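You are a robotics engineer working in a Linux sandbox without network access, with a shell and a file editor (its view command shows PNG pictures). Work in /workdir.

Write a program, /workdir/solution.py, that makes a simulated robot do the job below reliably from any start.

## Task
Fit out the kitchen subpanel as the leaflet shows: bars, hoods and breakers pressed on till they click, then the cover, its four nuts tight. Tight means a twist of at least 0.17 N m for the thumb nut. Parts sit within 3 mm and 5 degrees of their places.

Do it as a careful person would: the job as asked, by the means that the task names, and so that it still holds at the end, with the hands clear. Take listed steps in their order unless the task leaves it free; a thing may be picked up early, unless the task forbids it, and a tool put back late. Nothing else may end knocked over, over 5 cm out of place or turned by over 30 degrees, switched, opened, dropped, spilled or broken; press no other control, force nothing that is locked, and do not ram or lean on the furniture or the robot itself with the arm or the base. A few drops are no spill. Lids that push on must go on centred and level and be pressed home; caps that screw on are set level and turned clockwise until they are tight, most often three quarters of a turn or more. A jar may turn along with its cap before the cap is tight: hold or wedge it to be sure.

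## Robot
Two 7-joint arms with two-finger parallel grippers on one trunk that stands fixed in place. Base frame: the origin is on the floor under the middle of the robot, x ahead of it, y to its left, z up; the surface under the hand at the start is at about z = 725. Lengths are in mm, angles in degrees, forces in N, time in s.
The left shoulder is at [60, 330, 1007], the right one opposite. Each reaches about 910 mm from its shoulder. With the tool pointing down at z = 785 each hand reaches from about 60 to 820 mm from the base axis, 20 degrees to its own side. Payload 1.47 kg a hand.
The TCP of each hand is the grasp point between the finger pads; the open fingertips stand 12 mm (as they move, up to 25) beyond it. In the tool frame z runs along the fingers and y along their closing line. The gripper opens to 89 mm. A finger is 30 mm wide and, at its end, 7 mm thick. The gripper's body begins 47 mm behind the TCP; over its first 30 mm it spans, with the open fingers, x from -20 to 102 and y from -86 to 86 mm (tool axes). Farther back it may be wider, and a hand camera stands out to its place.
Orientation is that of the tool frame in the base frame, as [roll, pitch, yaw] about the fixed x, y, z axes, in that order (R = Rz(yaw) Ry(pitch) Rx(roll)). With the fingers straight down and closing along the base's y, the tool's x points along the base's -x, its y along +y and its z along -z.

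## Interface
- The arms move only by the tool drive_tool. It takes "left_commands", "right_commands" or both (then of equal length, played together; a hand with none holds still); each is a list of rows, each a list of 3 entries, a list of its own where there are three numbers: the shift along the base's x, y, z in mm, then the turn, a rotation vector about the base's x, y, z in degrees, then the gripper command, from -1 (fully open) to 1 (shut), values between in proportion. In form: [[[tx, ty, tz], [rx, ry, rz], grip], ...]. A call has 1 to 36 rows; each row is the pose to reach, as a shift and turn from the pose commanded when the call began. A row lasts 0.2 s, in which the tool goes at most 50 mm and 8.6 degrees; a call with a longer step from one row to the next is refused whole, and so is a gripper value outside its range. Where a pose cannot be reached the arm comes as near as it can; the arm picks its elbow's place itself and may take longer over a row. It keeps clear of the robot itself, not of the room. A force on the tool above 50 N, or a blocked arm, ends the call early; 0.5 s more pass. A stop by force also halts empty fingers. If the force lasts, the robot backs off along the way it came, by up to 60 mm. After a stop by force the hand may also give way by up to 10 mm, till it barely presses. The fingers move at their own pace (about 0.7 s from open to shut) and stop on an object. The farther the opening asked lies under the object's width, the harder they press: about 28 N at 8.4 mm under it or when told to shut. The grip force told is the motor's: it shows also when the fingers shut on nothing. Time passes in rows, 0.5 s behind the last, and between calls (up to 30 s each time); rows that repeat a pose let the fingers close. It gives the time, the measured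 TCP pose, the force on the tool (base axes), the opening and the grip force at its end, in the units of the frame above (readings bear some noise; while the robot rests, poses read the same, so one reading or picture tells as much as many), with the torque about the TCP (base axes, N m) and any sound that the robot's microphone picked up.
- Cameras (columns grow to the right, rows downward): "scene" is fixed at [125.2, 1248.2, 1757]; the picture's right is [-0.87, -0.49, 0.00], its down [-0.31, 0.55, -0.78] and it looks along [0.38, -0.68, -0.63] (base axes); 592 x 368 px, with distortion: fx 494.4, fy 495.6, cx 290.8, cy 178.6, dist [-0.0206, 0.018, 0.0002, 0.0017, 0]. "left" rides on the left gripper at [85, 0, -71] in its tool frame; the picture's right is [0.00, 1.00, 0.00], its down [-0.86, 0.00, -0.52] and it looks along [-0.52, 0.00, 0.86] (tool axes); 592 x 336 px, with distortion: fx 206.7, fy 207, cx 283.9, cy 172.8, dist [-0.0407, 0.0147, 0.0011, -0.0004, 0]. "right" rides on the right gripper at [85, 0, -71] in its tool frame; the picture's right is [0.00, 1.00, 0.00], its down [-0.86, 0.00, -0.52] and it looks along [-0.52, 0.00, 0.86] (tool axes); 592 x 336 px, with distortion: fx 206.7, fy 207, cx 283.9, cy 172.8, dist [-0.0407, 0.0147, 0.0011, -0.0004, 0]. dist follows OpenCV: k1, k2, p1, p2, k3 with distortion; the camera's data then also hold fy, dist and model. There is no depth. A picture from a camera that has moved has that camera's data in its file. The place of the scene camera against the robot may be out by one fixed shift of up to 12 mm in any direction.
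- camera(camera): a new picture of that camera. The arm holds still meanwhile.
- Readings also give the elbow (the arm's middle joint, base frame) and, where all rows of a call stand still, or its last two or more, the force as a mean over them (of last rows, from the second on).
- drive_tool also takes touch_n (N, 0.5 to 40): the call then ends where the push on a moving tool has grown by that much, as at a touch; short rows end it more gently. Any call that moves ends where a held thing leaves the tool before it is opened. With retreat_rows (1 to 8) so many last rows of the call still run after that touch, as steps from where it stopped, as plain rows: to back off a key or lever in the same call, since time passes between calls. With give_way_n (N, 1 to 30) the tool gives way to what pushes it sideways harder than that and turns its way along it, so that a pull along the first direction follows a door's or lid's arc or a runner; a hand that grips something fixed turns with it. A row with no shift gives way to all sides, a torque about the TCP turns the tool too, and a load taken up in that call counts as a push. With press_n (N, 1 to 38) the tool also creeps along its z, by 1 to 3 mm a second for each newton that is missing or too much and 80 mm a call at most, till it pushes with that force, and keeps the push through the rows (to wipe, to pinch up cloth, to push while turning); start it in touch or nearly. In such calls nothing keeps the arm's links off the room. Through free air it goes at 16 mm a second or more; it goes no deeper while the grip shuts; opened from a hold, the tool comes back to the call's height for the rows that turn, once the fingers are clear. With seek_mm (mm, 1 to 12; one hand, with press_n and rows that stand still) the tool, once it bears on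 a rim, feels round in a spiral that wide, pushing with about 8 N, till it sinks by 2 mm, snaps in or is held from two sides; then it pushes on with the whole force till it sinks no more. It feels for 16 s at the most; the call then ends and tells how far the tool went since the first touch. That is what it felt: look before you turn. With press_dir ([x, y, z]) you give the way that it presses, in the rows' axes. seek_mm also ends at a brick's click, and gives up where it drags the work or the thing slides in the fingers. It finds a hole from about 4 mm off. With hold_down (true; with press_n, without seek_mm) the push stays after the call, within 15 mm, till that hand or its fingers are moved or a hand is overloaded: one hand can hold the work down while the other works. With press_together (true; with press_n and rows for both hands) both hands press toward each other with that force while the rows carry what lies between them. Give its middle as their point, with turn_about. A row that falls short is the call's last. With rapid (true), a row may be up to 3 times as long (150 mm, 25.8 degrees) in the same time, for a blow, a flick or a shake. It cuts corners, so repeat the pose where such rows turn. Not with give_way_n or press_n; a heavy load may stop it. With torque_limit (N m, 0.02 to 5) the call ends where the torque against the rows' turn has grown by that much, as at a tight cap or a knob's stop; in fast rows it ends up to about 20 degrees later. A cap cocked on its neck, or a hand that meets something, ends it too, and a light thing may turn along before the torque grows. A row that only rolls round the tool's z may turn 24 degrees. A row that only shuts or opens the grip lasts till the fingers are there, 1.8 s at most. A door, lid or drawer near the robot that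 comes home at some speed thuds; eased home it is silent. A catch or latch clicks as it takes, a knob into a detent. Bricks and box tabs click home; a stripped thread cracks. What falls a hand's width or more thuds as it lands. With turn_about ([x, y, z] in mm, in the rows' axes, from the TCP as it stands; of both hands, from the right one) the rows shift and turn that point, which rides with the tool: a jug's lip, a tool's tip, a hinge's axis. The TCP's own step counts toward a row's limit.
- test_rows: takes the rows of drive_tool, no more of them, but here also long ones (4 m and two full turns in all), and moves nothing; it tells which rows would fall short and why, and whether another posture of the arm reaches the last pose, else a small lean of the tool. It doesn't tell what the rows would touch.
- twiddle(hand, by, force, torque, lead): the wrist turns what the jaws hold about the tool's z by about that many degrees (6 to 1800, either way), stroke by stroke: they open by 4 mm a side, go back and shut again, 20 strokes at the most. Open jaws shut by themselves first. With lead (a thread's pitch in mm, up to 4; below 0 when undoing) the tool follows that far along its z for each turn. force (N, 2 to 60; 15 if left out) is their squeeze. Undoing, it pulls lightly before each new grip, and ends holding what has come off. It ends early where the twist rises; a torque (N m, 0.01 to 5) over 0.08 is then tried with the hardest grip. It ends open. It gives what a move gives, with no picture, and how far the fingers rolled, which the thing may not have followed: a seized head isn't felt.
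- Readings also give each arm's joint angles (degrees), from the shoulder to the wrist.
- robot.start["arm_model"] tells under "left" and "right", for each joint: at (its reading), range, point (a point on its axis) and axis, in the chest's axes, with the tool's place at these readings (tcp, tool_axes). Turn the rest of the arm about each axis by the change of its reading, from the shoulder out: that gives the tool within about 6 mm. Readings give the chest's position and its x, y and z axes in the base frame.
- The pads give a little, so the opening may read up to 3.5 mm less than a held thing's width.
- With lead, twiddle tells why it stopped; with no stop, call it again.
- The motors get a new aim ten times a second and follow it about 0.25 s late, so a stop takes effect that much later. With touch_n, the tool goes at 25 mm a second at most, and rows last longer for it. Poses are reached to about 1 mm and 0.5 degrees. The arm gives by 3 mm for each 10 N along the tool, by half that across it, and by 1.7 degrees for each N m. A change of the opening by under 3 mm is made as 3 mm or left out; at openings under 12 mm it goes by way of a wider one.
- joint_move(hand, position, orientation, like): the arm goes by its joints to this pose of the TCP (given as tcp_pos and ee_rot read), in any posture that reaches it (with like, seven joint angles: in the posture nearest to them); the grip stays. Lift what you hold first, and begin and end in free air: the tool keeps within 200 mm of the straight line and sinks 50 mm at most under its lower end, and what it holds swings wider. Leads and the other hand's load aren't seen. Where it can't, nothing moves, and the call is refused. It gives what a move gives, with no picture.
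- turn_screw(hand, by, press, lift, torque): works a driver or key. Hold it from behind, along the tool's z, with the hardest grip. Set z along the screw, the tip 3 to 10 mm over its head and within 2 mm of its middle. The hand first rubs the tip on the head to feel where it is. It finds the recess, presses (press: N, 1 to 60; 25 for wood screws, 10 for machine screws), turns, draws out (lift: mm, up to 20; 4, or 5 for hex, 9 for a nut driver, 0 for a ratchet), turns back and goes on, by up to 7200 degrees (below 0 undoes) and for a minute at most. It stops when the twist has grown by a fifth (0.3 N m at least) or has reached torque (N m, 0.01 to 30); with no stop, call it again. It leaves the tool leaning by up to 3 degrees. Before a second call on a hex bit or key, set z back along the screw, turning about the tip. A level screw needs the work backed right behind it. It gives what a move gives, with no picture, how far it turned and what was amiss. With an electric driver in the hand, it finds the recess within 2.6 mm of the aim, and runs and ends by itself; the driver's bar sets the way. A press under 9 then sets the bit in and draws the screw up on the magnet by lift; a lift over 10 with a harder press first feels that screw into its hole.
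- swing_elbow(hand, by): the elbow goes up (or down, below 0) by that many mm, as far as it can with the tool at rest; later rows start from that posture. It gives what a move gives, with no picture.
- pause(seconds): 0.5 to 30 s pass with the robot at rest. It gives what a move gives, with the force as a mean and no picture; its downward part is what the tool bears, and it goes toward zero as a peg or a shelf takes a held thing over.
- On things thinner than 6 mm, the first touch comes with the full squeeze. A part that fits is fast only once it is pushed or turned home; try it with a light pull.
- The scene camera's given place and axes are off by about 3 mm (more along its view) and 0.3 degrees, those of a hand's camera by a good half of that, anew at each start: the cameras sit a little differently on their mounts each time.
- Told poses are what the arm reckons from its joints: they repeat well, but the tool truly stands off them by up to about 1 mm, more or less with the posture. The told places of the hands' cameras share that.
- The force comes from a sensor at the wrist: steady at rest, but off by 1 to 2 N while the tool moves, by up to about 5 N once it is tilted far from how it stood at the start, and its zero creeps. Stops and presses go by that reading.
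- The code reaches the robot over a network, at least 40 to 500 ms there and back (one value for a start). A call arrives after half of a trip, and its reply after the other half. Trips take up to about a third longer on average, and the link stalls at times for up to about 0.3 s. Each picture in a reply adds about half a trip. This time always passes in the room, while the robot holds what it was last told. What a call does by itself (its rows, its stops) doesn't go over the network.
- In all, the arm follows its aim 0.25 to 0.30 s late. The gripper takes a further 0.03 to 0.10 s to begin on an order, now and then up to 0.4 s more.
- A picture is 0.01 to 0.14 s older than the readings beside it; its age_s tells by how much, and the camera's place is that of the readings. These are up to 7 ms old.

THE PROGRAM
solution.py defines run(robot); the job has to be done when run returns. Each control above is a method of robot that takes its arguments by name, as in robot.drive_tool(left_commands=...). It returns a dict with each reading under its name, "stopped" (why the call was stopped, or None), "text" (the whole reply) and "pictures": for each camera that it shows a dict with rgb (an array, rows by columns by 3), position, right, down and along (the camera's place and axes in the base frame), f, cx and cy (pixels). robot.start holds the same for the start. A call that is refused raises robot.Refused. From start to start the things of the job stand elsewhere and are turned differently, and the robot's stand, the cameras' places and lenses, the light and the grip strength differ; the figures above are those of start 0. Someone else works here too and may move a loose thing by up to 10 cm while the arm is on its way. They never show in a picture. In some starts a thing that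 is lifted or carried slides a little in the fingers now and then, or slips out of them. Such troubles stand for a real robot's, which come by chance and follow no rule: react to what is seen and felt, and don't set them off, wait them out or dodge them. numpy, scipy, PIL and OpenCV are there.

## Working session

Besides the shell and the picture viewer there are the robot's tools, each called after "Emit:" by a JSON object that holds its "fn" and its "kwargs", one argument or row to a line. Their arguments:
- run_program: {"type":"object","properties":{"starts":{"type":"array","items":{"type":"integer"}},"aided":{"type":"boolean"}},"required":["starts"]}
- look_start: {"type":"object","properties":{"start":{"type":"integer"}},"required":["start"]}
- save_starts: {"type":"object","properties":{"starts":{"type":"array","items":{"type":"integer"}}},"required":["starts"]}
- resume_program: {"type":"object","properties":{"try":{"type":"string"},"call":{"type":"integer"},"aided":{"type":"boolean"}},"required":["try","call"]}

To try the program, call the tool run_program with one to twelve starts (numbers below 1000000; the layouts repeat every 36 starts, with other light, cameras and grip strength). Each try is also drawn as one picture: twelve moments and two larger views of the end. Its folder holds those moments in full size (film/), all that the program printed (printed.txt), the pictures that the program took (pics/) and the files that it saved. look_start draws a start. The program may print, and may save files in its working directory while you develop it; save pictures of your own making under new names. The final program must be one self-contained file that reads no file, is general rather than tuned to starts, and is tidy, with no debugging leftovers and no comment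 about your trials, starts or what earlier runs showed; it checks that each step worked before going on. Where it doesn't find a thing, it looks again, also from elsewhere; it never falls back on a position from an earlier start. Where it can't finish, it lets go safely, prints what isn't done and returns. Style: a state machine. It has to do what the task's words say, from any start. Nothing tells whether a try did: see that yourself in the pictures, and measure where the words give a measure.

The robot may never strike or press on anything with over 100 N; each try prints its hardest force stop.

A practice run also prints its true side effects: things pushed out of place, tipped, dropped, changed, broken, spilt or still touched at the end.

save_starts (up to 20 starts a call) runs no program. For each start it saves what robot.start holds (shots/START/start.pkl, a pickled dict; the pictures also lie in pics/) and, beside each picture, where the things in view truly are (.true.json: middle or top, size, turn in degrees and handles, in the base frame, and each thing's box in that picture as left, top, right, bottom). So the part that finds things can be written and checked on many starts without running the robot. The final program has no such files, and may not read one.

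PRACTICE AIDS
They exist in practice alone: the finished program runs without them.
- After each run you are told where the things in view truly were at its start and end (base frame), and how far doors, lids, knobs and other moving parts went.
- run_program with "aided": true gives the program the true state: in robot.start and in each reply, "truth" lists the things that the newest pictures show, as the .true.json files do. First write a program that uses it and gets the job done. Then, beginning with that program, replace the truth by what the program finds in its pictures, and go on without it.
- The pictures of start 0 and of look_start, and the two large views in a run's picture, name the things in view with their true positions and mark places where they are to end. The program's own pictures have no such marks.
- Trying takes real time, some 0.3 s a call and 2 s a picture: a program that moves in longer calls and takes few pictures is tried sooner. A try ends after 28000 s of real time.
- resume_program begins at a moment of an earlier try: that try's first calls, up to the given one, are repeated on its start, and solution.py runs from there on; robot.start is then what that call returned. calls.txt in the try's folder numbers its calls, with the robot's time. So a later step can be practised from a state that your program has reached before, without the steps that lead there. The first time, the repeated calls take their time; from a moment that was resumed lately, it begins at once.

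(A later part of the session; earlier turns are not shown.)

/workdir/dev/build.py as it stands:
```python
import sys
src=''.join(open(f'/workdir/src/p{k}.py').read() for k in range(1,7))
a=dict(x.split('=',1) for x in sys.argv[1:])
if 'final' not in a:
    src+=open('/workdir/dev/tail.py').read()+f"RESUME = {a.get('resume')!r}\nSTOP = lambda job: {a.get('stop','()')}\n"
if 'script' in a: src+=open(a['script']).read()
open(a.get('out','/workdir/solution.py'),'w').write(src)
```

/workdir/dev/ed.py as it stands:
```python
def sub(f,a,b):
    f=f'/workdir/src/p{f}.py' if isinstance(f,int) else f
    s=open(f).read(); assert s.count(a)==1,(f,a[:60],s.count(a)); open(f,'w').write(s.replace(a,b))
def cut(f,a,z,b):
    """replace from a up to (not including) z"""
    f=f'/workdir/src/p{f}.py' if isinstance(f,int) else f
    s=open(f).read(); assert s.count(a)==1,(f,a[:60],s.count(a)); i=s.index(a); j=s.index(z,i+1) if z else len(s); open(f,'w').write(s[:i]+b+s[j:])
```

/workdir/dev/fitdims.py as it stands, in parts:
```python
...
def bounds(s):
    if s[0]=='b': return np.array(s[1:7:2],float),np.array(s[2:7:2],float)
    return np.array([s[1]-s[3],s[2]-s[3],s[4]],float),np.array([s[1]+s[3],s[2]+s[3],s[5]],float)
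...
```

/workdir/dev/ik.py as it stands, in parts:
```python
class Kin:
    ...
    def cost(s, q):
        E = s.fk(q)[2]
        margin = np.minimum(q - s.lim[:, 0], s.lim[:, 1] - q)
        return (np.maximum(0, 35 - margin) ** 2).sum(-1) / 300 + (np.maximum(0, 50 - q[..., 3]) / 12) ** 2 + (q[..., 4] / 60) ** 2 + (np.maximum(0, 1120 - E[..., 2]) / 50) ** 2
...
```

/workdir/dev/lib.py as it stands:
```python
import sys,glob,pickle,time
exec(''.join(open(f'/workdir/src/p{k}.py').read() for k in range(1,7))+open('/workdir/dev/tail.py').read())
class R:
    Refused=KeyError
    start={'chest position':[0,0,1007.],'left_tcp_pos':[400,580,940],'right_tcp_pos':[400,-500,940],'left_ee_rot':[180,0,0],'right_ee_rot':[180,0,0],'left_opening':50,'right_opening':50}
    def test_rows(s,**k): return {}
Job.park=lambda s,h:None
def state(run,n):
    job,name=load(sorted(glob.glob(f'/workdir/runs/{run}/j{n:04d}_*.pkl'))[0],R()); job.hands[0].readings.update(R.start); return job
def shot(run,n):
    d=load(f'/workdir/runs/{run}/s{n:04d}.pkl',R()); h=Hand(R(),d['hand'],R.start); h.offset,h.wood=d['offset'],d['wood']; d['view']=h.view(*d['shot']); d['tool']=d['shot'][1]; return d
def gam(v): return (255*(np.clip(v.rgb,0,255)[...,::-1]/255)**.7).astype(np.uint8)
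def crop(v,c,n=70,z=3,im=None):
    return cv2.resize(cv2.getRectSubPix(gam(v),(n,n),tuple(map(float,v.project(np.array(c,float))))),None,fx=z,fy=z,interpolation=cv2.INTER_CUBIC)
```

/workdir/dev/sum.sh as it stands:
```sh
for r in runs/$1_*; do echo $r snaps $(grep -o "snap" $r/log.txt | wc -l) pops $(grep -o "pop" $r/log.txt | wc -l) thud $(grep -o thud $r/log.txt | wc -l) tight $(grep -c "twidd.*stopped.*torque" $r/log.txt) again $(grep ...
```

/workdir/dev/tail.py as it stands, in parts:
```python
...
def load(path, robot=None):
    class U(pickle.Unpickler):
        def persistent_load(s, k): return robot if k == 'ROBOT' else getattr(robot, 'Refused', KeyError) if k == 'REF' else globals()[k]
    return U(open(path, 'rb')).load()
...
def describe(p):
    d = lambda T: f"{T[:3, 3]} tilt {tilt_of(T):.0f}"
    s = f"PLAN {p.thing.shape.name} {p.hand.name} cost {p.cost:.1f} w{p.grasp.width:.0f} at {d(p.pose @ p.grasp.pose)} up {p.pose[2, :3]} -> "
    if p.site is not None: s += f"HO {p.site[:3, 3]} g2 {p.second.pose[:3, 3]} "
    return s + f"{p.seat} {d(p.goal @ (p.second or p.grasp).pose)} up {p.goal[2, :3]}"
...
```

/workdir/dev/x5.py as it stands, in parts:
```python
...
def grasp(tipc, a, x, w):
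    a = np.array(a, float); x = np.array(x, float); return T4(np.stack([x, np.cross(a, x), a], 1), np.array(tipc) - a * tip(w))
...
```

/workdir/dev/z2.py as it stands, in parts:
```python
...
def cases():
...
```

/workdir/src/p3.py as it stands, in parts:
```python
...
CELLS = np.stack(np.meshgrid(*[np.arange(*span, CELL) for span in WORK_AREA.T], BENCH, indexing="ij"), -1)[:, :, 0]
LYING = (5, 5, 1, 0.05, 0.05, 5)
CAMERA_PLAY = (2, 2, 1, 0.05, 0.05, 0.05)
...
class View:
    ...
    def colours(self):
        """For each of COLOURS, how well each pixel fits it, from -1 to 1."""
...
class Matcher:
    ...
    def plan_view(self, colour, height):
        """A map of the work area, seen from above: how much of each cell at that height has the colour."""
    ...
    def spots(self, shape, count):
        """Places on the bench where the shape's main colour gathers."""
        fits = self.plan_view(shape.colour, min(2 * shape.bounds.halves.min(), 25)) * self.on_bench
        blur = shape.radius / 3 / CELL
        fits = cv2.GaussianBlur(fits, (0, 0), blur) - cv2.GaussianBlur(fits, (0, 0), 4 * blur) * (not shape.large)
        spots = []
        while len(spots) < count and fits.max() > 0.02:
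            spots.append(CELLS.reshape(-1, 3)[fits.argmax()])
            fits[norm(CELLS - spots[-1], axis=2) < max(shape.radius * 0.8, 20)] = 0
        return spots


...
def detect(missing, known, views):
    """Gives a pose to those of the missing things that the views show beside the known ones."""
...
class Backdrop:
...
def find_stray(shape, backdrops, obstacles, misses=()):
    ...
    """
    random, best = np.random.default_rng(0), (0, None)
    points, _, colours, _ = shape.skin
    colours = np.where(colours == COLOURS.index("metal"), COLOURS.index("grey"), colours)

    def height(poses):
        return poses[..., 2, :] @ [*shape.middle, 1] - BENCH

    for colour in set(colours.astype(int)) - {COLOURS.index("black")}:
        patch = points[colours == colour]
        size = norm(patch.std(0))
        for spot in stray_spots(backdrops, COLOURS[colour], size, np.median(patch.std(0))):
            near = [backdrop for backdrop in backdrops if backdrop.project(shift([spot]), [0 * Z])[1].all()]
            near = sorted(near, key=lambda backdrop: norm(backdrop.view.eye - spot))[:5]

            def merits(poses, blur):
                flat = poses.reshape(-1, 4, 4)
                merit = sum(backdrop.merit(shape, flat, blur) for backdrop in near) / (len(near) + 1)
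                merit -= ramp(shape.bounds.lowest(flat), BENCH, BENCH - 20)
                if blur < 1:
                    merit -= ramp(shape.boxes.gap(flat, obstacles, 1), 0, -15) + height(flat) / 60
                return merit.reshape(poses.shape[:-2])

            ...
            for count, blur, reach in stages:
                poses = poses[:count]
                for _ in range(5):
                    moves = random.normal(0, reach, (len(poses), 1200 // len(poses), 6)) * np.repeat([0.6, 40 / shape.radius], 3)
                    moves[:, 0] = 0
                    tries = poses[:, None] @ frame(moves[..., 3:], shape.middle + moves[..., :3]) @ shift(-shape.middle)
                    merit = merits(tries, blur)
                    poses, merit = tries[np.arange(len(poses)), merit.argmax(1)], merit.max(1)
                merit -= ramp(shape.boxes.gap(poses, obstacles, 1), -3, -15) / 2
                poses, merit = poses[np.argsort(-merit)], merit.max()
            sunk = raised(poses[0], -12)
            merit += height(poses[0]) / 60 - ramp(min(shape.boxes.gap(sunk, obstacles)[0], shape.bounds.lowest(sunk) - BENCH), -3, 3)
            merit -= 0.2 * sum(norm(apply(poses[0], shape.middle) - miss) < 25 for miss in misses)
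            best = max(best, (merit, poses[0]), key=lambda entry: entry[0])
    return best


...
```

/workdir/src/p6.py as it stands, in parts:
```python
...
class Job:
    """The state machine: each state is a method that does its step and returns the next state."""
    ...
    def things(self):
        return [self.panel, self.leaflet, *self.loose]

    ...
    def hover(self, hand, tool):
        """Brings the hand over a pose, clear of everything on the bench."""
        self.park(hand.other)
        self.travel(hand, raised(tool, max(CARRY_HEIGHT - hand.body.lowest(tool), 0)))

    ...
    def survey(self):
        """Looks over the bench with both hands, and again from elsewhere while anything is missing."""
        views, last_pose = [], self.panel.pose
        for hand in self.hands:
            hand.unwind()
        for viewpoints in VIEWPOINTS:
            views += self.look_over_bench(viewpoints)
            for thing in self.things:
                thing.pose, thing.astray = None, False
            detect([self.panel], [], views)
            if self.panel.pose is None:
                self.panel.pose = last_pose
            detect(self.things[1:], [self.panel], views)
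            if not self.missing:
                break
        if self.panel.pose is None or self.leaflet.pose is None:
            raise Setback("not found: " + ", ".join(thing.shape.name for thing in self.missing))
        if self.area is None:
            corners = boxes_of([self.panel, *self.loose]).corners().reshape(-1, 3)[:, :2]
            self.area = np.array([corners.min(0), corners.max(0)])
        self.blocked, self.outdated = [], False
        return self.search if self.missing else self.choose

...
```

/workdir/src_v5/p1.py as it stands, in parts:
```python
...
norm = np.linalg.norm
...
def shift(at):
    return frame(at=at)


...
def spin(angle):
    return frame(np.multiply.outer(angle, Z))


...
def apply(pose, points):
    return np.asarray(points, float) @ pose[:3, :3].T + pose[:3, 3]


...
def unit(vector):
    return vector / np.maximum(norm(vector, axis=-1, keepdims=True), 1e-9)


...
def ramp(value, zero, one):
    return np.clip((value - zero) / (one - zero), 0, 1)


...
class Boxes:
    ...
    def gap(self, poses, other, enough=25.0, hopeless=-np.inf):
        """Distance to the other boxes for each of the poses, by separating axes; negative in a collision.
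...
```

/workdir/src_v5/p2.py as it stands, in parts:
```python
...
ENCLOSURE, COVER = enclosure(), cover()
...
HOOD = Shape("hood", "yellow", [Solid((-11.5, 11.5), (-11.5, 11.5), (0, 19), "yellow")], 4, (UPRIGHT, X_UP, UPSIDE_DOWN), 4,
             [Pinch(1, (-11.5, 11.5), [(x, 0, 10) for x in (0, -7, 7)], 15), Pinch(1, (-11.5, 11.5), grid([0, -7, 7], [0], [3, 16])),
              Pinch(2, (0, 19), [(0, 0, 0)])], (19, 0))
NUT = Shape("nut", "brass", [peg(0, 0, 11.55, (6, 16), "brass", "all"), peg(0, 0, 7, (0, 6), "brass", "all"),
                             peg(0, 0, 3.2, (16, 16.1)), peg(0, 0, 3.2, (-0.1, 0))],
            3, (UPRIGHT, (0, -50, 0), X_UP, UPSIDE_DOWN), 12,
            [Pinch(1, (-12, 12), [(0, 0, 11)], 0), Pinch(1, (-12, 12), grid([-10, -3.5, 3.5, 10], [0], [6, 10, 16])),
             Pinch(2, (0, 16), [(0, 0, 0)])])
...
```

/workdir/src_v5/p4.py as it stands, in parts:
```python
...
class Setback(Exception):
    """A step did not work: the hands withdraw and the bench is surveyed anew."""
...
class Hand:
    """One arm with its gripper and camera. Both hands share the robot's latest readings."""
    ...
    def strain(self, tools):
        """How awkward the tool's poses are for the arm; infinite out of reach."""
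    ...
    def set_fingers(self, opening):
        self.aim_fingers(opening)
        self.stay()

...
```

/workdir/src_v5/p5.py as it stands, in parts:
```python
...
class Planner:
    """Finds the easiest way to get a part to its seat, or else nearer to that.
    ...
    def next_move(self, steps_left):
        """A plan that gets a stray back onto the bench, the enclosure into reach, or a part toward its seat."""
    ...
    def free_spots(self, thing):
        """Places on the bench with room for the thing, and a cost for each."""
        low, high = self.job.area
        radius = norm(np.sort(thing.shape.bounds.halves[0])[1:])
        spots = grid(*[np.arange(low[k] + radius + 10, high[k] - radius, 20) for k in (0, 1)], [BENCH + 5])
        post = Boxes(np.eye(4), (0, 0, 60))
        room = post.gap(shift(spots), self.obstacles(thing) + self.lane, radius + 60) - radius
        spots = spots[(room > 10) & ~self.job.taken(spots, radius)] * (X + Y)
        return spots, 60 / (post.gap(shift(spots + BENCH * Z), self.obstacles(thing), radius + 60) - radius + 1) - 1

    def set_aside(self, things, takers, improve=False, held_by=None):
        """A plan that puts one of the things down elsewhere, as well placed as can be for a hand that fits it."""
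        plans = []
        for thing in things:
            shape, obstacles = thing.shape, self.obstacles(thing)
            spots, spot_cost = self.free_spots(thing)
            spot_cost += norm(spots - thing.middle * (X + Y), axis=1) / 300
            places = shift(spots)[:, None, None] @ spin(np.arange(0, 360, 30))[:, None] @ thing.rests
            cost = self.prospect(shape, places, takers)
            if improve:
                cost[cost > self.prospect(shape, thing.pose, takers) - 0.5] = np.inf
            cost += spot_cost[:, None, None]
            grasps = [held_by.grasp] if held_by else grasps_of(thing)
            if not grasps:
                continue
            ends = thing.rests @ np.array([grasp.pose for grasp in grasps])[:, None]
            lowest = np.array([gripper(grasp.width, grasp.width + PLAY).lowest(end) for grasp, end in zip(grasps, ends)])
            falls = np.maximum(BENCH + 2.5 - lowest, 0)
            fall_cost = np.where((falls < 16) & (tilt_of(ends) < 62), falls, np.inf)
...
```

View /tmp/a.jpg

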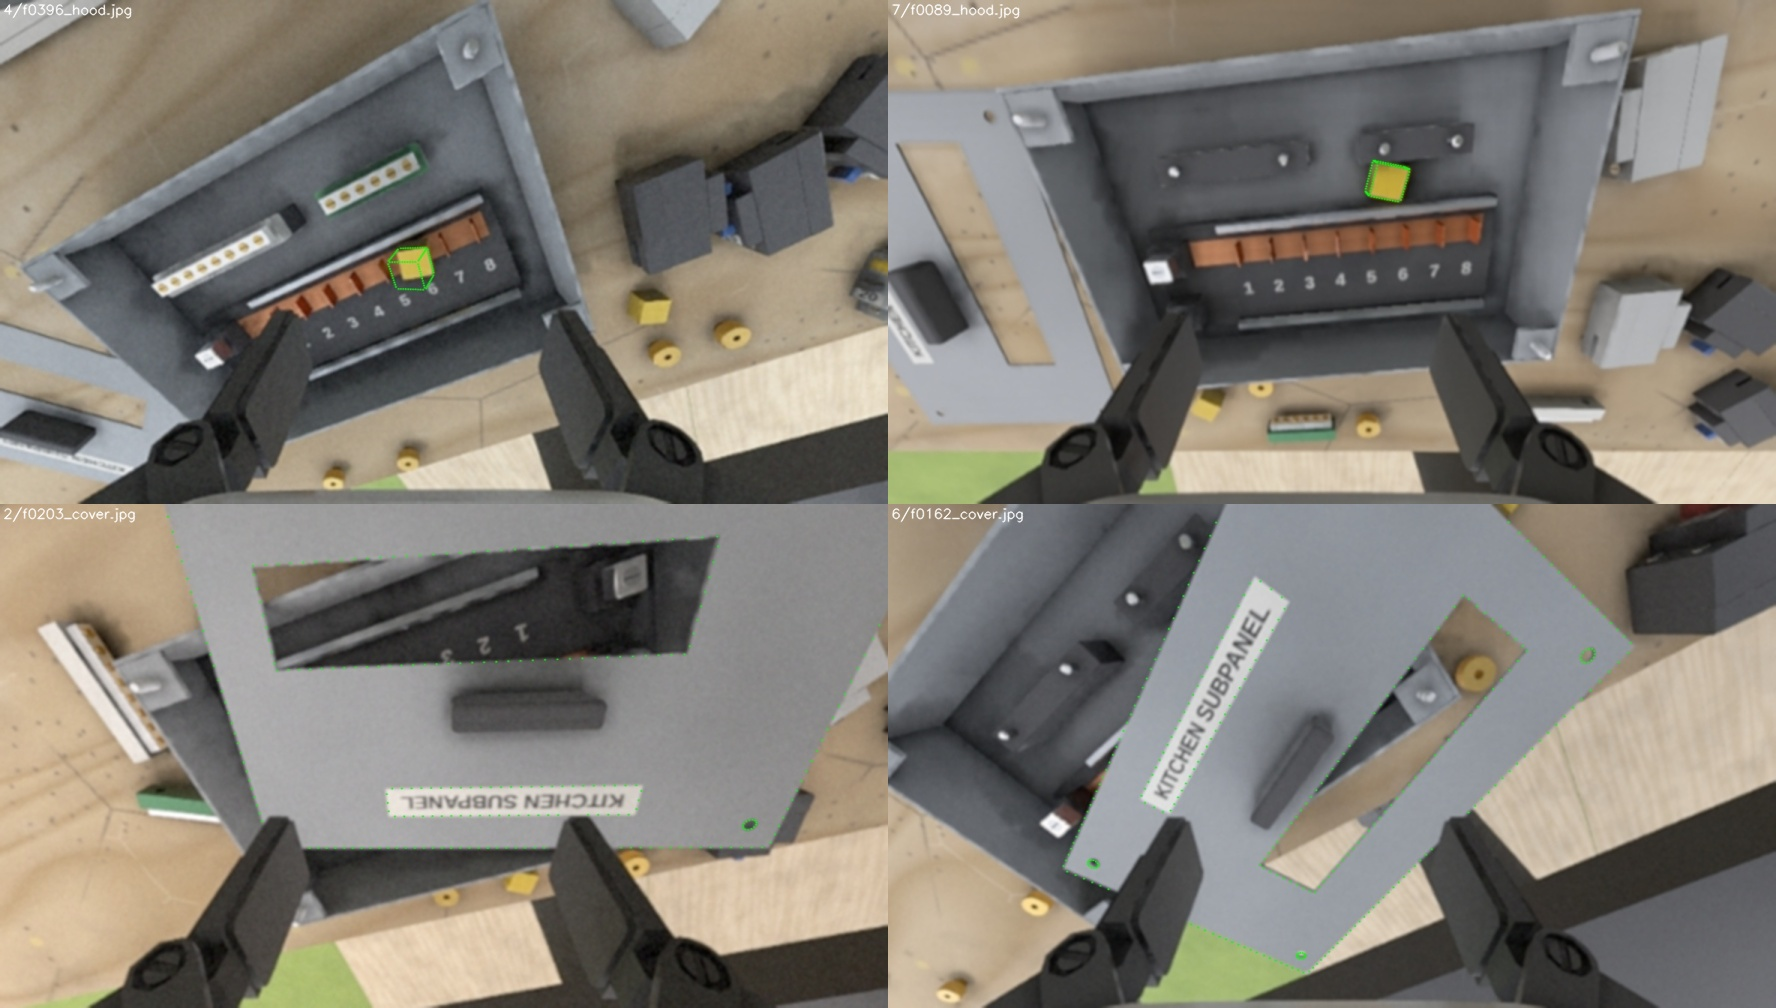

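```bash
cd /workdir && export OMP_NUM_THREADS=1 OPENBLAS_NUM_THREADS=1 && sed -n '/DROP ground/,/^== 3[0-9][0-9] pick/p' runs/028_start5/log.txt | grep -E "^(==|\[|strays|!!)" | cut -c1-900 | head -14; grep -E "^\[" runs/028_start2/log.txt | cut -c1-130; grep -E "^\[" runs/028_start6/log.txt | cut -c1-130
```

```text
!! Setback in insert: DROP ground fault breaker [  1.9 -17.6   0. ]
== 239 recover real 1043 cpu 176
== 241 survey real 1045 cpu 176
[('enclosur', [678.0, 221.0, 766.0]), ('leaflet', [933.0, 177.0, 857.0]), ('neutral ', [434.0, -89.0, 734.0]), ('ground b', [436.0, 306.0, 734.0]), ('hood', [429.0, 145.0, 734.0]), ('hood', [526.0, 41.0, 734.0]), ('ground f', [846.0, -106.0, 737.0]), ('ground f', [880.0, 863.0, 737.0]), ('single b', [601.0, -99.0, 737.0]), ('single b', [682.0, 4.0, 737.0]), ('single b', [549.0, -237.0, 737.0]), ('single b', [729.0, -139.0, 737.0]), ('cover', [675.0, 621.0, 739.0]), ('nut', [495.0, 385.0, 733.0]), ('nut', [508.0, 214.0, 733.0]), ('nut', [580.0, 18.0, 733.0]), ('nut', [435.0, 50.0, 733.0])] [array([ 0.7,  1.7, -2.2]), array([-0.8, -0.2,  0.9])]
== 265 choose real 1096 cpu 187
== 268 pick real 1106 cpu 188
== 273 put_down real 1114 cpu 188
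== 278 choose real 1126 cpu 188
== 281 pick real 1132 cpu 188
== 286 hand_over real 1139 cpu 189
== 296 insert real 1161 cpu 189
!! Setback in insert: something is in the way of the ground fault breaker
== 300 recover real 1170 cpu 189
== 303 put_down real 1172 cpu 189
[('enclosur', [708.0, 153.0, 758.0]), ('leaflet', [930.0, 173.0, 857.0]), ('neutral ', [512.0, 102.0, 734.0]), ('ground b', [587.0
[('enclosur', [594.0, 163.0, 758.0]), ('leaflet', None), ('neutral ', [683.0, 390.0, 734.0]), ('ground b', [587.0, 389.0, 734.0]),
[('enclosur', [594.0, 163.0, 758.0]), ('leaflet', [928.0, 175.0, 857.0]), ('neutral ', [683.0, 390.0, 734.0]), ('ground b', [587.0
[('enclosur', [594.0, 163.0, 758.0]), ('leaflet', None), ('neutral ', [683.0, 390.0, 734.0]), ('ground b', [586.0, 389.0, 734.0]),
[('enclosur', [594.0, 163.0, 758.0]), ('leaflet', [928.0, 174.0, 857.0]), ('neutral ', [683.0, 390.0, 734.0]), ('ground b', [587.0
[('enclosur', [594.0, 163.0, 758.0]), ('leaflet', None), ('neutral ', [683.0, 390.0, 734.0]), ('ground b', [587.0, 388.0, 734.0]),
[('enclosur', [594.0, 163.0, 758.0]), ('leaflet', None), ('neutral ', [683.0, 390.0, 734.0]), ('ground b', [587.0, 388.0, 734.0]),
[('enclosur', [594.0, 163.0, 758.0]), ('leaflet', None), ('neutral ', None), ('ground b', [587.0, 389.0, 734.0]), ('hood', [431.0,
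[('enclosur', [594.0, 163.0, 758.0]), ('leaflet', [928.0, 175.0, 857.0]), ('neutral ', [683.0, 390.0, 734.0]), ('ground b', [586.0
[('enclosur', [594.0, 163.0, 758.0]), ('leaflet', [928.0, 175.0, 857.0]), ('neutral ', [683.0, 390.0, 734.0]), ('ground b', [586.0
[('enclosur', [687.0, 166.0, 757.0]), ('leaflet', [930.0, 258.0, 857.0]), ('neutral ', [530.0, 12.0, 734.0]), ('ground b', [444.0,
[('enclosur', [553.0, 150.0, 758.0]), ('leaflet', [928.0, 258.0, 857.0]), ('neutral ', [729.0, 394.0, 734.0]), ('ground b', [655.0
[('enclosur', [553.0, 150.0, 758.0]), ('leaflet', [929.0, 258.0, 857.0]), ('neutral ', [729.0, 394.0, 734.0]), ('ground b', [655.0
[('enclosur', [553.0, 150.0, 758.0]), ('leaflet', [1059.0, 85.0, 857.0]), ('neutral ', [729.0, 394.0, 734.0]), ('ground b', [655.0
[('enclosur', [553.0, 150.0, 758.0]), ('leaflet', [928.0, 258.0, 857.0]), ('neutral ', [729.0, 394.0, 734.0]), ('ground b', [655.0
[('enclosur', [553.0, 150.0, 758.0]), ('leaflet', [928.0, 258.0, 857.0]), ('neutral ', [729.0, 394.0, 734.0]), ('ground b', [656.0
[('enclosur', [553.0, 150.0, 758.0]), ('leaflet', [928.0, 258.0, 857.0]), ('neutral ', [729.0, 394.0, 734.0]), ('ground b', [655.0
[('enclosur', [553.0, 150.0, 758.0]), ('leaflet', [928.0, 258.0, 857.0]), ('neutral ', [730.0, 394.0, 734.0]), ('ground b', [655.0
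[('enclosur', [553.0, 150.0, 757.0]), ('leaflet', [929.0, 258.0, 857.0]), ('neutral ', [729.0, 394.0, 734.0]), ('ground b', [655.0
[('enclosur', [553.0, 150.0, 758.0]), ('leaflet', [928.0, 258.0, 857.0]), ('neutral ', [729.0, 394.0, 734.0]), ('ground b', [655.0
```

```bash
cd /workdir && export OMP_NUM_THREADS=1 OPENBLAS_NUM_THREADS=1 && PYTHONPATH=dev python3 - <<'E'
from ed import *
sub(3,"""LYING = (5, 5, 1""","""IN_REACH = np.hypot(CELLS[..., 0] - 60, np.abs(CELLS[..., 1]) - 330) < 900
LYING = (5, 5, 1""")
sub(3,"""fits = self.plan_view(shape.colour, min(2 * shape.bounds.halves.min(), 25)) * self.on_bench
""","""fits = self.plan_view(shape.colour, min(2 * shape.bounds.halves.min(), 25)) * self.on_bench * (IN_REACH | shape.large)
""")
sub(3,"""merit -= ramp(shape.boxes.gap(flat, obstacles, 1), 0, -15) + height(flat) / 60""",
      """merit -= overlap(flat, 0) + height(flat) / 60""")
sub(3,"""merit -= ramp(shape.boxes.gap(poses, obstacles, 1), -3, -15) / 2""","""merit -= overlap(poses, 3) / 2""")
sub(3,"""    for colour in set(colours.astype(int))""","""    def overlap(poses, slack):
        \"\"\"A cost for lying inside other things. It is low for hoods and nuts, which are hollow.\"\"\"
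        return ramp(shape.boxes.gap(poses, obstacles, 1), -slack, -15) * (0.25 if shape.small else 1)

    for colour in set(colours.astype(int))""")
sub(6,"""            for thing in self.things:
                thing.pose, thing.astray = None, False
            detect([self.panel], [], views)
            if self.panel.pose is None:
                self.panel.pose = last_pose
            detect(self.things[1:], [self.panel], views)
""","""            for thing in self.panel, *self.loose:
                thing.pose, thing.astray = None, False
            detect([self.panel], [], views)
            if self.panel.pose is None:
                self.panel.pose = last_pose
            detect(self.missing, [self.panel, self.leaflet], views)
""")
sub(5,"""        radius = norm(np.sort(thing.shape.bounds.halves[0])[1:])
""","""        halves = np.sort(thing.shape.bounds.halves[0])
        radius = halves[1] if thing.shape.large else norm(halves[1:])
""")
sub(5,"""            if improve:
""","""            if shape.large:
                corners = (places @ np.c_[shape.bounds.corners()[0], np.ones(8)].T)[..., :2, :].swapaxes(-1, -2)
                outside = ((corners < self.job.area[0]) | (corners > self.job.area[1])).any((-1, -2))
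                cost[outside | (shape.bounds.gap(places, obstacles + self.lane).reshape(cost.shape) < 12)] = np.inf
            if improve:
""")
E
cat > dev/z4.py <<'E'
exec(open('/workdir/dev/lib.py').read())
Hand.can_reach=lambda s,*g:True
for run,n in (('028_start2',None),('028_start6',None)):
    f=sorted(glob.glob(f'/workdir/runs/{run}/j*_choose.pkl'))
    for g in f:
        job=load(g,R())[0]; job.hands[0].readings.update(R.start)
        if any(t.astray and t.shape is COVER for t in job.loose): break
    print(g,job.area)
    for keep in (True,False):
        if not keep: job.loose=[t for t in job.loose if t.shape in (COVER,NUT)]
        t0=time.time(); p=Planner(job).next_move(job.steps); print(p and describe(p),round(time.time()-t0))
E
python3 dev/z4.py; python3 dev/z2.py A 2>&1 $(python3 - <<'E'
__name__='x'
exec(open('/workdir/dev/z2.py').read())
print(*[i for i,c in enumerate(cases()) if c[2] in ('hood','nut') and c[0].startswith('028')], 4,6,12,17,20,23,27)
E
)
```

```text
/workdir/runs/028_start2/j0203_choose.pkl [[ 402.1 -331.9]
 [ 830.3  672.7]]
None 0
PLAN cover left cost 3.2 w14 at [610.9 123.5 828.5] tilt 3 up [-0.1 -0.   1. ] -> None [620.2 492.5 756. ] tilt 0 up [-0. -0.  1.] 0
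/workdir/runs/028_start6/j0162_choose.pkl [[ 407.2 -348. ]
 [ 892.6  742.6]]
PLAN cover left cost 8.2 w14 at [484.   85.2 828.8] tilt 0 up [0. 0. 1.] -> None [593.1 553.5 764. ] tilt 0 up [-0.  0.  1.] 0
PLAN cover right cost 3.3 w14 at [484.   85.2 828.8] tilt 0 up [0. 0. 1.] -> None [ 606.7 -183.1  764. ] tilt 0 up [-0.  0.  1.] 0
38 280 410 hood m 1.41 4s [0.4 0.7 0.4] tilt 90 90 gap 0.5
42 2811 77 hood m 1.62 3s [1.4 2.  1.8] tilt 2 180 gap 1.9
43 2811 272 hood m 1.64 2s [1.2 1.3 1. ] tilt 3 180 gap 0.6
48 2816 409 hood m 1.45 5s [-0.4  1.1  0.1] tilt 91 90 gap 0.4
51 283 112 hood m 1.80 5s [ 0.2 -0.3  0.8] tilt 88 90 gap 0.3
52 283 266 hood m 0.89 1s [606.3 320.9 738.4] tilt 3 None gap 0.1
56 284 384 hood m 1.61 4s [-0.6 -0.9  0.4] tilt 1 0 gap -12.9
57 284 445 hood m 1.51 4s [-0.7 -0.1  0.8] tilt 4 0 gap -12.3
63 286 258 nut m 1.67 6s [455.2 -51.6 733.1] tilt 0 None gap 21.0
64 287 77 hood m 1.71 5s [-1.9  1.5  1.5] tilt 5 0 gap 0.8
65 287 136 hood m 1.73 5s [-0.4  0.5  0.1] tilt 2 0 gap -0.1
69 288 342 hood m 1.26 4s [-0.5  0.3 -0.5] tilt 90 90 gap -0.3
4 1911 88 hood m 1.11 2s [-0.9  1.6 -0. ] tilt 29 157 gap -0.4
6 1921 147 hood m 1.63 4s [ 0.5 -0.4 -0.6] tilt 84 98 gap -1.1
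12 194 135 hood m 1.95 5s [0.7 0.4 0.2] tilt 90 90 gap -1.5
17 198 113 hood m 1.62 3s [-1.  -0.3  0.2] tilt 2 180 gap 0.2
20 199 146 hood m 0.70 2s [-0.8 -0.2  0.1] tilt 90 90 gap -0.4
23 2015 109 hood m 1.57 4s [ 0.5  0.1 -0.2] tilt 91 90 gap -0.1
27 21102 771 nut m 1.37 2s [691.1 107.7 791.4] tilt 2 None gap -1.4
```

```bash
cd /workdir && export OMP_NUM_THREADS=1 OPENBLAS_NUM_THREADS=1 && PYTHONPATH=dev python3 - <<'E'
from ed import *
sub(3,"It is low for hoods and nuts, which are hollow.","It is low for a hood, which is hollow.")
sub(3,"(0.25 if shape.small else 1)","(0.25 if shape is HOOD else 1)")
E
grep -h "stopped" runs/027_start121/log.txt runs/028_start0/log.txt | sed 's/.*stopped/stopped/; s/[0-9.]\+/N/g' | cut -c1-110 | sort | uniq -c; for r in 027_start121 028_start0; do grep -B5 -A3 -E "force on the tool (reached|was|exceed|rose|above)|too much|overload|blocked" runs/$r/log.txt | cut -c1-215 | head -12; done
```

```text
      2 stopped in row N (left hand): it sank and bears again, or is held from two sides; the commanded pose is now th
     24 stopped in row N (left hand): the force on the tool changed by as much as was asked; the commanded pose now li
      2 stopped in row N (left hand): the force on the tool passed its limit at N N (the readings are from after the s
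      1 stopped in row N (left hand): the held thing left the tool; the commanded pose is now the measured one
      6 stopped in row N (right hand): the force on the tool changed by as much as was asked; the commanded pose now l
      4 stopped: the twist at the wrist rose to the torque asked for
```

```bash
cd /workdir && for r in 027_start121 028_start0; do grep -B9 -A4 -E "passed its limit" runs/$r/log.txt | cut -c1-150; echo; done; grep -c "passed its limit" runs/02[5-8]*/log.txt | grep -v ":0"
```

```text
403 t873 l drive1  [617.9 495.1 749.6] F [ 0.2  1.  -0.4] T [-0.25, 0.3, -0.05] o 70.0 q [-18, 38, 2, 100, -1, 40, -69] 
   align a0404_cover met 0.98 moved [-0.1 -0.5 -0.6] [-0.1 -0.1 -0.1] err  yaw -144.33 
== 404 insert real 1032 cpu 44
405 t878 l drive22  [621.   99.6 844.6] F [-0.1  0.  -5.4] T [-0.03, -0.06, -0.01] o 70.0 q [20, 33, 2, 91, -1, 55, 24] 
   align a0406_cover met 0.98 moved [-0.2  0.3 -0.4] [-0.1  0.1  0.2] err  yaw -89.09 
407 t881 l drive3 {'touch_n': 4.0} [620.  100.3 832.8] F [-0.2  0.4 -5.3] T [-0.07, -0.07, -0.01] o 70.0 q [20, 34, 2, 92, -1, 53, 24] 
   align a0408_cover met 0.97 moved [ 0.4  0.2 -0.2] [-0.   0.1 -0.1] err  yaw -88.61 
409 t884 l drive5 {'touch_n': 4.0} [621.3  99.8 812.9] F [-0.4  0.4 -3.8] T [-0.22, -0.12, -0.02] o 70.0 q [20, 35, 2, 92, -1, 51, 24] stopped in row 
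== 409 lay real 1044 cpu 44
410 t885 l drive5 {'press_n': 8, 'give_way_n': 1} [620.1  99.6 811.3] F [-0.5  0.4 -5.4] T [-0.06, -0.1, -0.02] o 70.0 q [20, 36, 2, 92, -1, 51, 24] s
   align a0411_cover met 0.85 moved [ 0.9 -0.4 -3.7] [ 0.6  0.2 -0.3] err  yaw -88.77 
412 t888 l drive4 {'press_n': 1.5, 'give_way_n': 1} [620.3  99.1 810.2] F [-0.1  0.3 -4.6] T [-0.16, -0.1, 0.01] o 70.0 q [20, 36, 2, 93, -1, 50, 24] 
== 412 leave real 1051 cpu 44
413 t889 l drive1  [619.9  99.1 809.6] F [-0.2  0.3 -0.5] T [-0.05, -0.04, -0.01] o 81.5 q [20, 36, 2, 93, -1, 50, 24] stops so far: 1, the hardest at

   stray neutral bar merit 1.75 [690.7  94.9 738.6] err [1.7 0.9 0.6]
strays [('neutral bar', array([91.3, 23.8, 13.6]), array([690.7,  94.9, 738.6]), array([ 0. , -1. ,  0.1]))] missing 0
== 101 choose real 449 cpu 76
102 t218 l drive12  [400.2 579.2 940.6] F [ 0.  -0.1  0.2] T [0.02, 0.01, 0.01] o 88.5 q [-27, -7, -8, 129, -1, 57, -35] 
PLAN neutral bar left cost 25.8 w18 at [676.5  52.7 768.6] tilt 21 up [ 0.  -1.   0.1] -> None [508.5  64.3 765. ] tilt 16 up [ 0. -1.  0.]
== 103 fish real 498 cpu 83
104 t230 l drive16  [659.1  71.1 848.4] F [ 0.  -0.7 -0.8] T [0.07, -0.02, 0.03] o 30.5 q [8, 31, 14, 102, 2, 27, -71] 
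105 t234 l drive18 {'touch_n': 4.0} [676.2  53.5 773.9] F [ 0.1 -0.7 -0.3] T [0.07, 0.02, 0.02] o 30.5 q [11, 43, 13, 96, 0, 21, -71] stopped in row 1
106 t235 l drive3 {'press_n': 4, 'give_way_n': 1} [676.   53.5 773.8] F [-1.   0.9  5. ] T [0.15, 0.11, -0.01] o 30.5 q [11, 43, 13, 96, 0, 21, -71] 
107 t236 l drive1  [675.4  52.5 774.2] F [-1.4 -0.9  1.9] T [0.15, 0.01, 0.06] o 0.0 q [11, 43, 13, 96, 0, 21, -71] stops so far: 1, the hardest at 50
108 t237 l drive1 {'touch_n': 4.0} [677.1  52.3 774.3] F [ 0.2 -0.7 -0.2] T [0.1, 0.02, 0.03] o 0.0 q [11, 43, 13, 96, 0, 21, -71] stops so far: 1, th
109 t239 l drive1  [677.4  52.6 775.7] F [ 0.1 -0.1  1.5] T [0.09, 0.0, 0.03] o 7.6 q [11, 43, 13, 96, 0, 21, -71] stops so far: 1, the hardest at 50 
110 t240 l drive4  [656.   70.4 838.3] F [ 0.4 -0.7 -0.5] T [0.08, 0.05, 0.02] o 8.1 q [7, 32, 15, 103, 1, 25, -72] stops so far: 1, the hardest at 50
!! Setback in fish: the fallen neutral bar doesn't come out

runs/027_start121/log.txt:1
runs/028_start0/log.txt:1
```

```bash
cd /workdir && grep -E "passed its limit" runs/027_start121/log.txt | cut -c150-700; for r in 027_start121 027_start122 027_start123 027_start124; do sed -n '/lay real/,/leave real/p' runs/$r/log.txt | cut -c1-130; done
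```

```text
stops so far: 1, the hardest at 50 N | stopped in row 5 (left hand): the force on the tool passed its limit at 50 N (the readings are from after the stop); the commanded pose is now the measured one
== 409 lay real 1044 cpu 44
410 t885 l drive5 {'press_n': 8, 'give_way_n': 1} [620.1  99.6 811.3] F [-0.5  0.4 -5.4] T [-0.06, -0.1, -0.02] o 70.0 q [20, 36, 
   align a0411_cover met 0.85 moved [ 0.9 -0.4 -3.7] [ 0.6  0.2 -0.3] err  yaw -88.77 
412 t888 l drive4 {'press_n': 1.5, 'give_way_n': 1} [620.3  99.1 810.2] F [-0.1  0.3 -4.6] T [-0.16, -0.1, 0.01] o 70.0 q [20, 36,
== 412 leave real 1051 cpu 44
== 379 lay real 900 cpu 41
380 t716 l drive5 {'press_n': 8, 'give_way_n': 1} [649.5 236.1 820. ] F [ 0.9 -0.3  2.6] T [0.12, -0.07, 0.08] o 13.9 q [-3, 34, 1
   align a0381_cover met 0.80 moved [-0.2  0.3  0.1] [0.1 0.  0. ] err  yaw -94.10 
382 t718 l drive4 {'press_n': 1.5, 'give_way_n': 1} [648.2 236.2 820.2] F [ 1.2  0.3 -3.6] T [-0.34, 0.02, -0.02] o 13.9 q [-3, 34
== 382 leave real 911 cpu 41
== 411 lay real 1033 cpu 44
412 t848 l drive5 {'press_n': 8, 'give_way_n': 1} [632.5 122.8 819. ] F [-1.8  0.5  3.4] T [-0.06, -0.07, 0.15] o 14.0 q [16, 35, 
   align a0413_cover met 0.87 moved [-0.3 -0.1  0.1] [-0.   0.3  0.1] err  yaw -95.87 
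414 t850 l drive4 {'press_n': 1.5, 'give_way_n': 1} [631.1 122.7 819.7] F [-0.4  0.  -4.1] T [-0.05, -0.06, -0.03] o 14.0 q [16, 3
== 414 leave real 1044 cpu 44
== 403 lay real 980 cpu 44
404 t789 l drive5 {'press_n': 8, 'give_way_n': 1} [642.8 247.4 819.6] F [ 0.7 -0.5  2.6] T [0.01, 0.19, 0.22] o 13.9 q [-10, 34, 2
   align a0405_cover met 0.85 moved [-0.2 -0.2  0.1] [0.1 0.1 0. ] err  yaw -87.94 
406 t791 l drive4 {'press_n': 1.5, 'give_way_n': 1} [641.7 247.3 819.4] F [-0.2 -2.3 -4.2] T [0.16, 0.03, 0.15] o 13.9 q [-11, 34,
== 406 leave real 990 cpu 44
```

```bash
cd /workdir && cat > dev/y7.py <<'E'

def experiment(job, state):
    rng = np.random.default_rng(int(abs(job.hands[0].readings['left_tcp_pos'][0]) * 10) + SEED)
    todo = {int(rng.integers(6, 12)), 5, int(rng.integers(1, 5))}; fake = [rng.uniform() < 0.35]; print('drops at', todo, fake)
    _insert = Job.insert
    def insert(job):
        hand = job.holder; part = hand.load; key = sum(map(len, job.steps))
        if key == 7 and fake[0]: fake[0] = False; hand.other.clicks -= 1; job.awaited = 0; print('fake pop')
        if key not in todo: return _insert(job)
        todo.remove(key)
        off = (rng.uniform(-130, 130), rng.uniform(-90, 40), 0) if part.shape is COVER else (rng.uniform(-140, 140), rng.uniform(-85, 85), 0)
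        at = apply(job.panel.pose, off)
        tool = job.panel.pose @ job.plan.goal @ hand.grasp.pose
        tool = shift(at - apply(job.panel.pose, job.plan.seat)) @ tool @ spin(rng.uniform(-25, 25))
        for _ in range(40):
            if np.isinf(hand.strain(tool)): tool = shift(unit(hand.shoulder - at) * (X + Y) * 10) @ tool
        job.hover(hand, tool); hand.set_fingers(hand.grasp.width + 20)
        raise Setback(f'DROP {part.shape.name} {np.array(off).round()}')
    Job.insert = insert
    return state
SEED = 0
E
python3 dev/build.py script=dev/y7.py; rm -rf runs/00* runs/01[0-8]* 2>/dev/null; du -sh runs
```

```text
13G	runs
```

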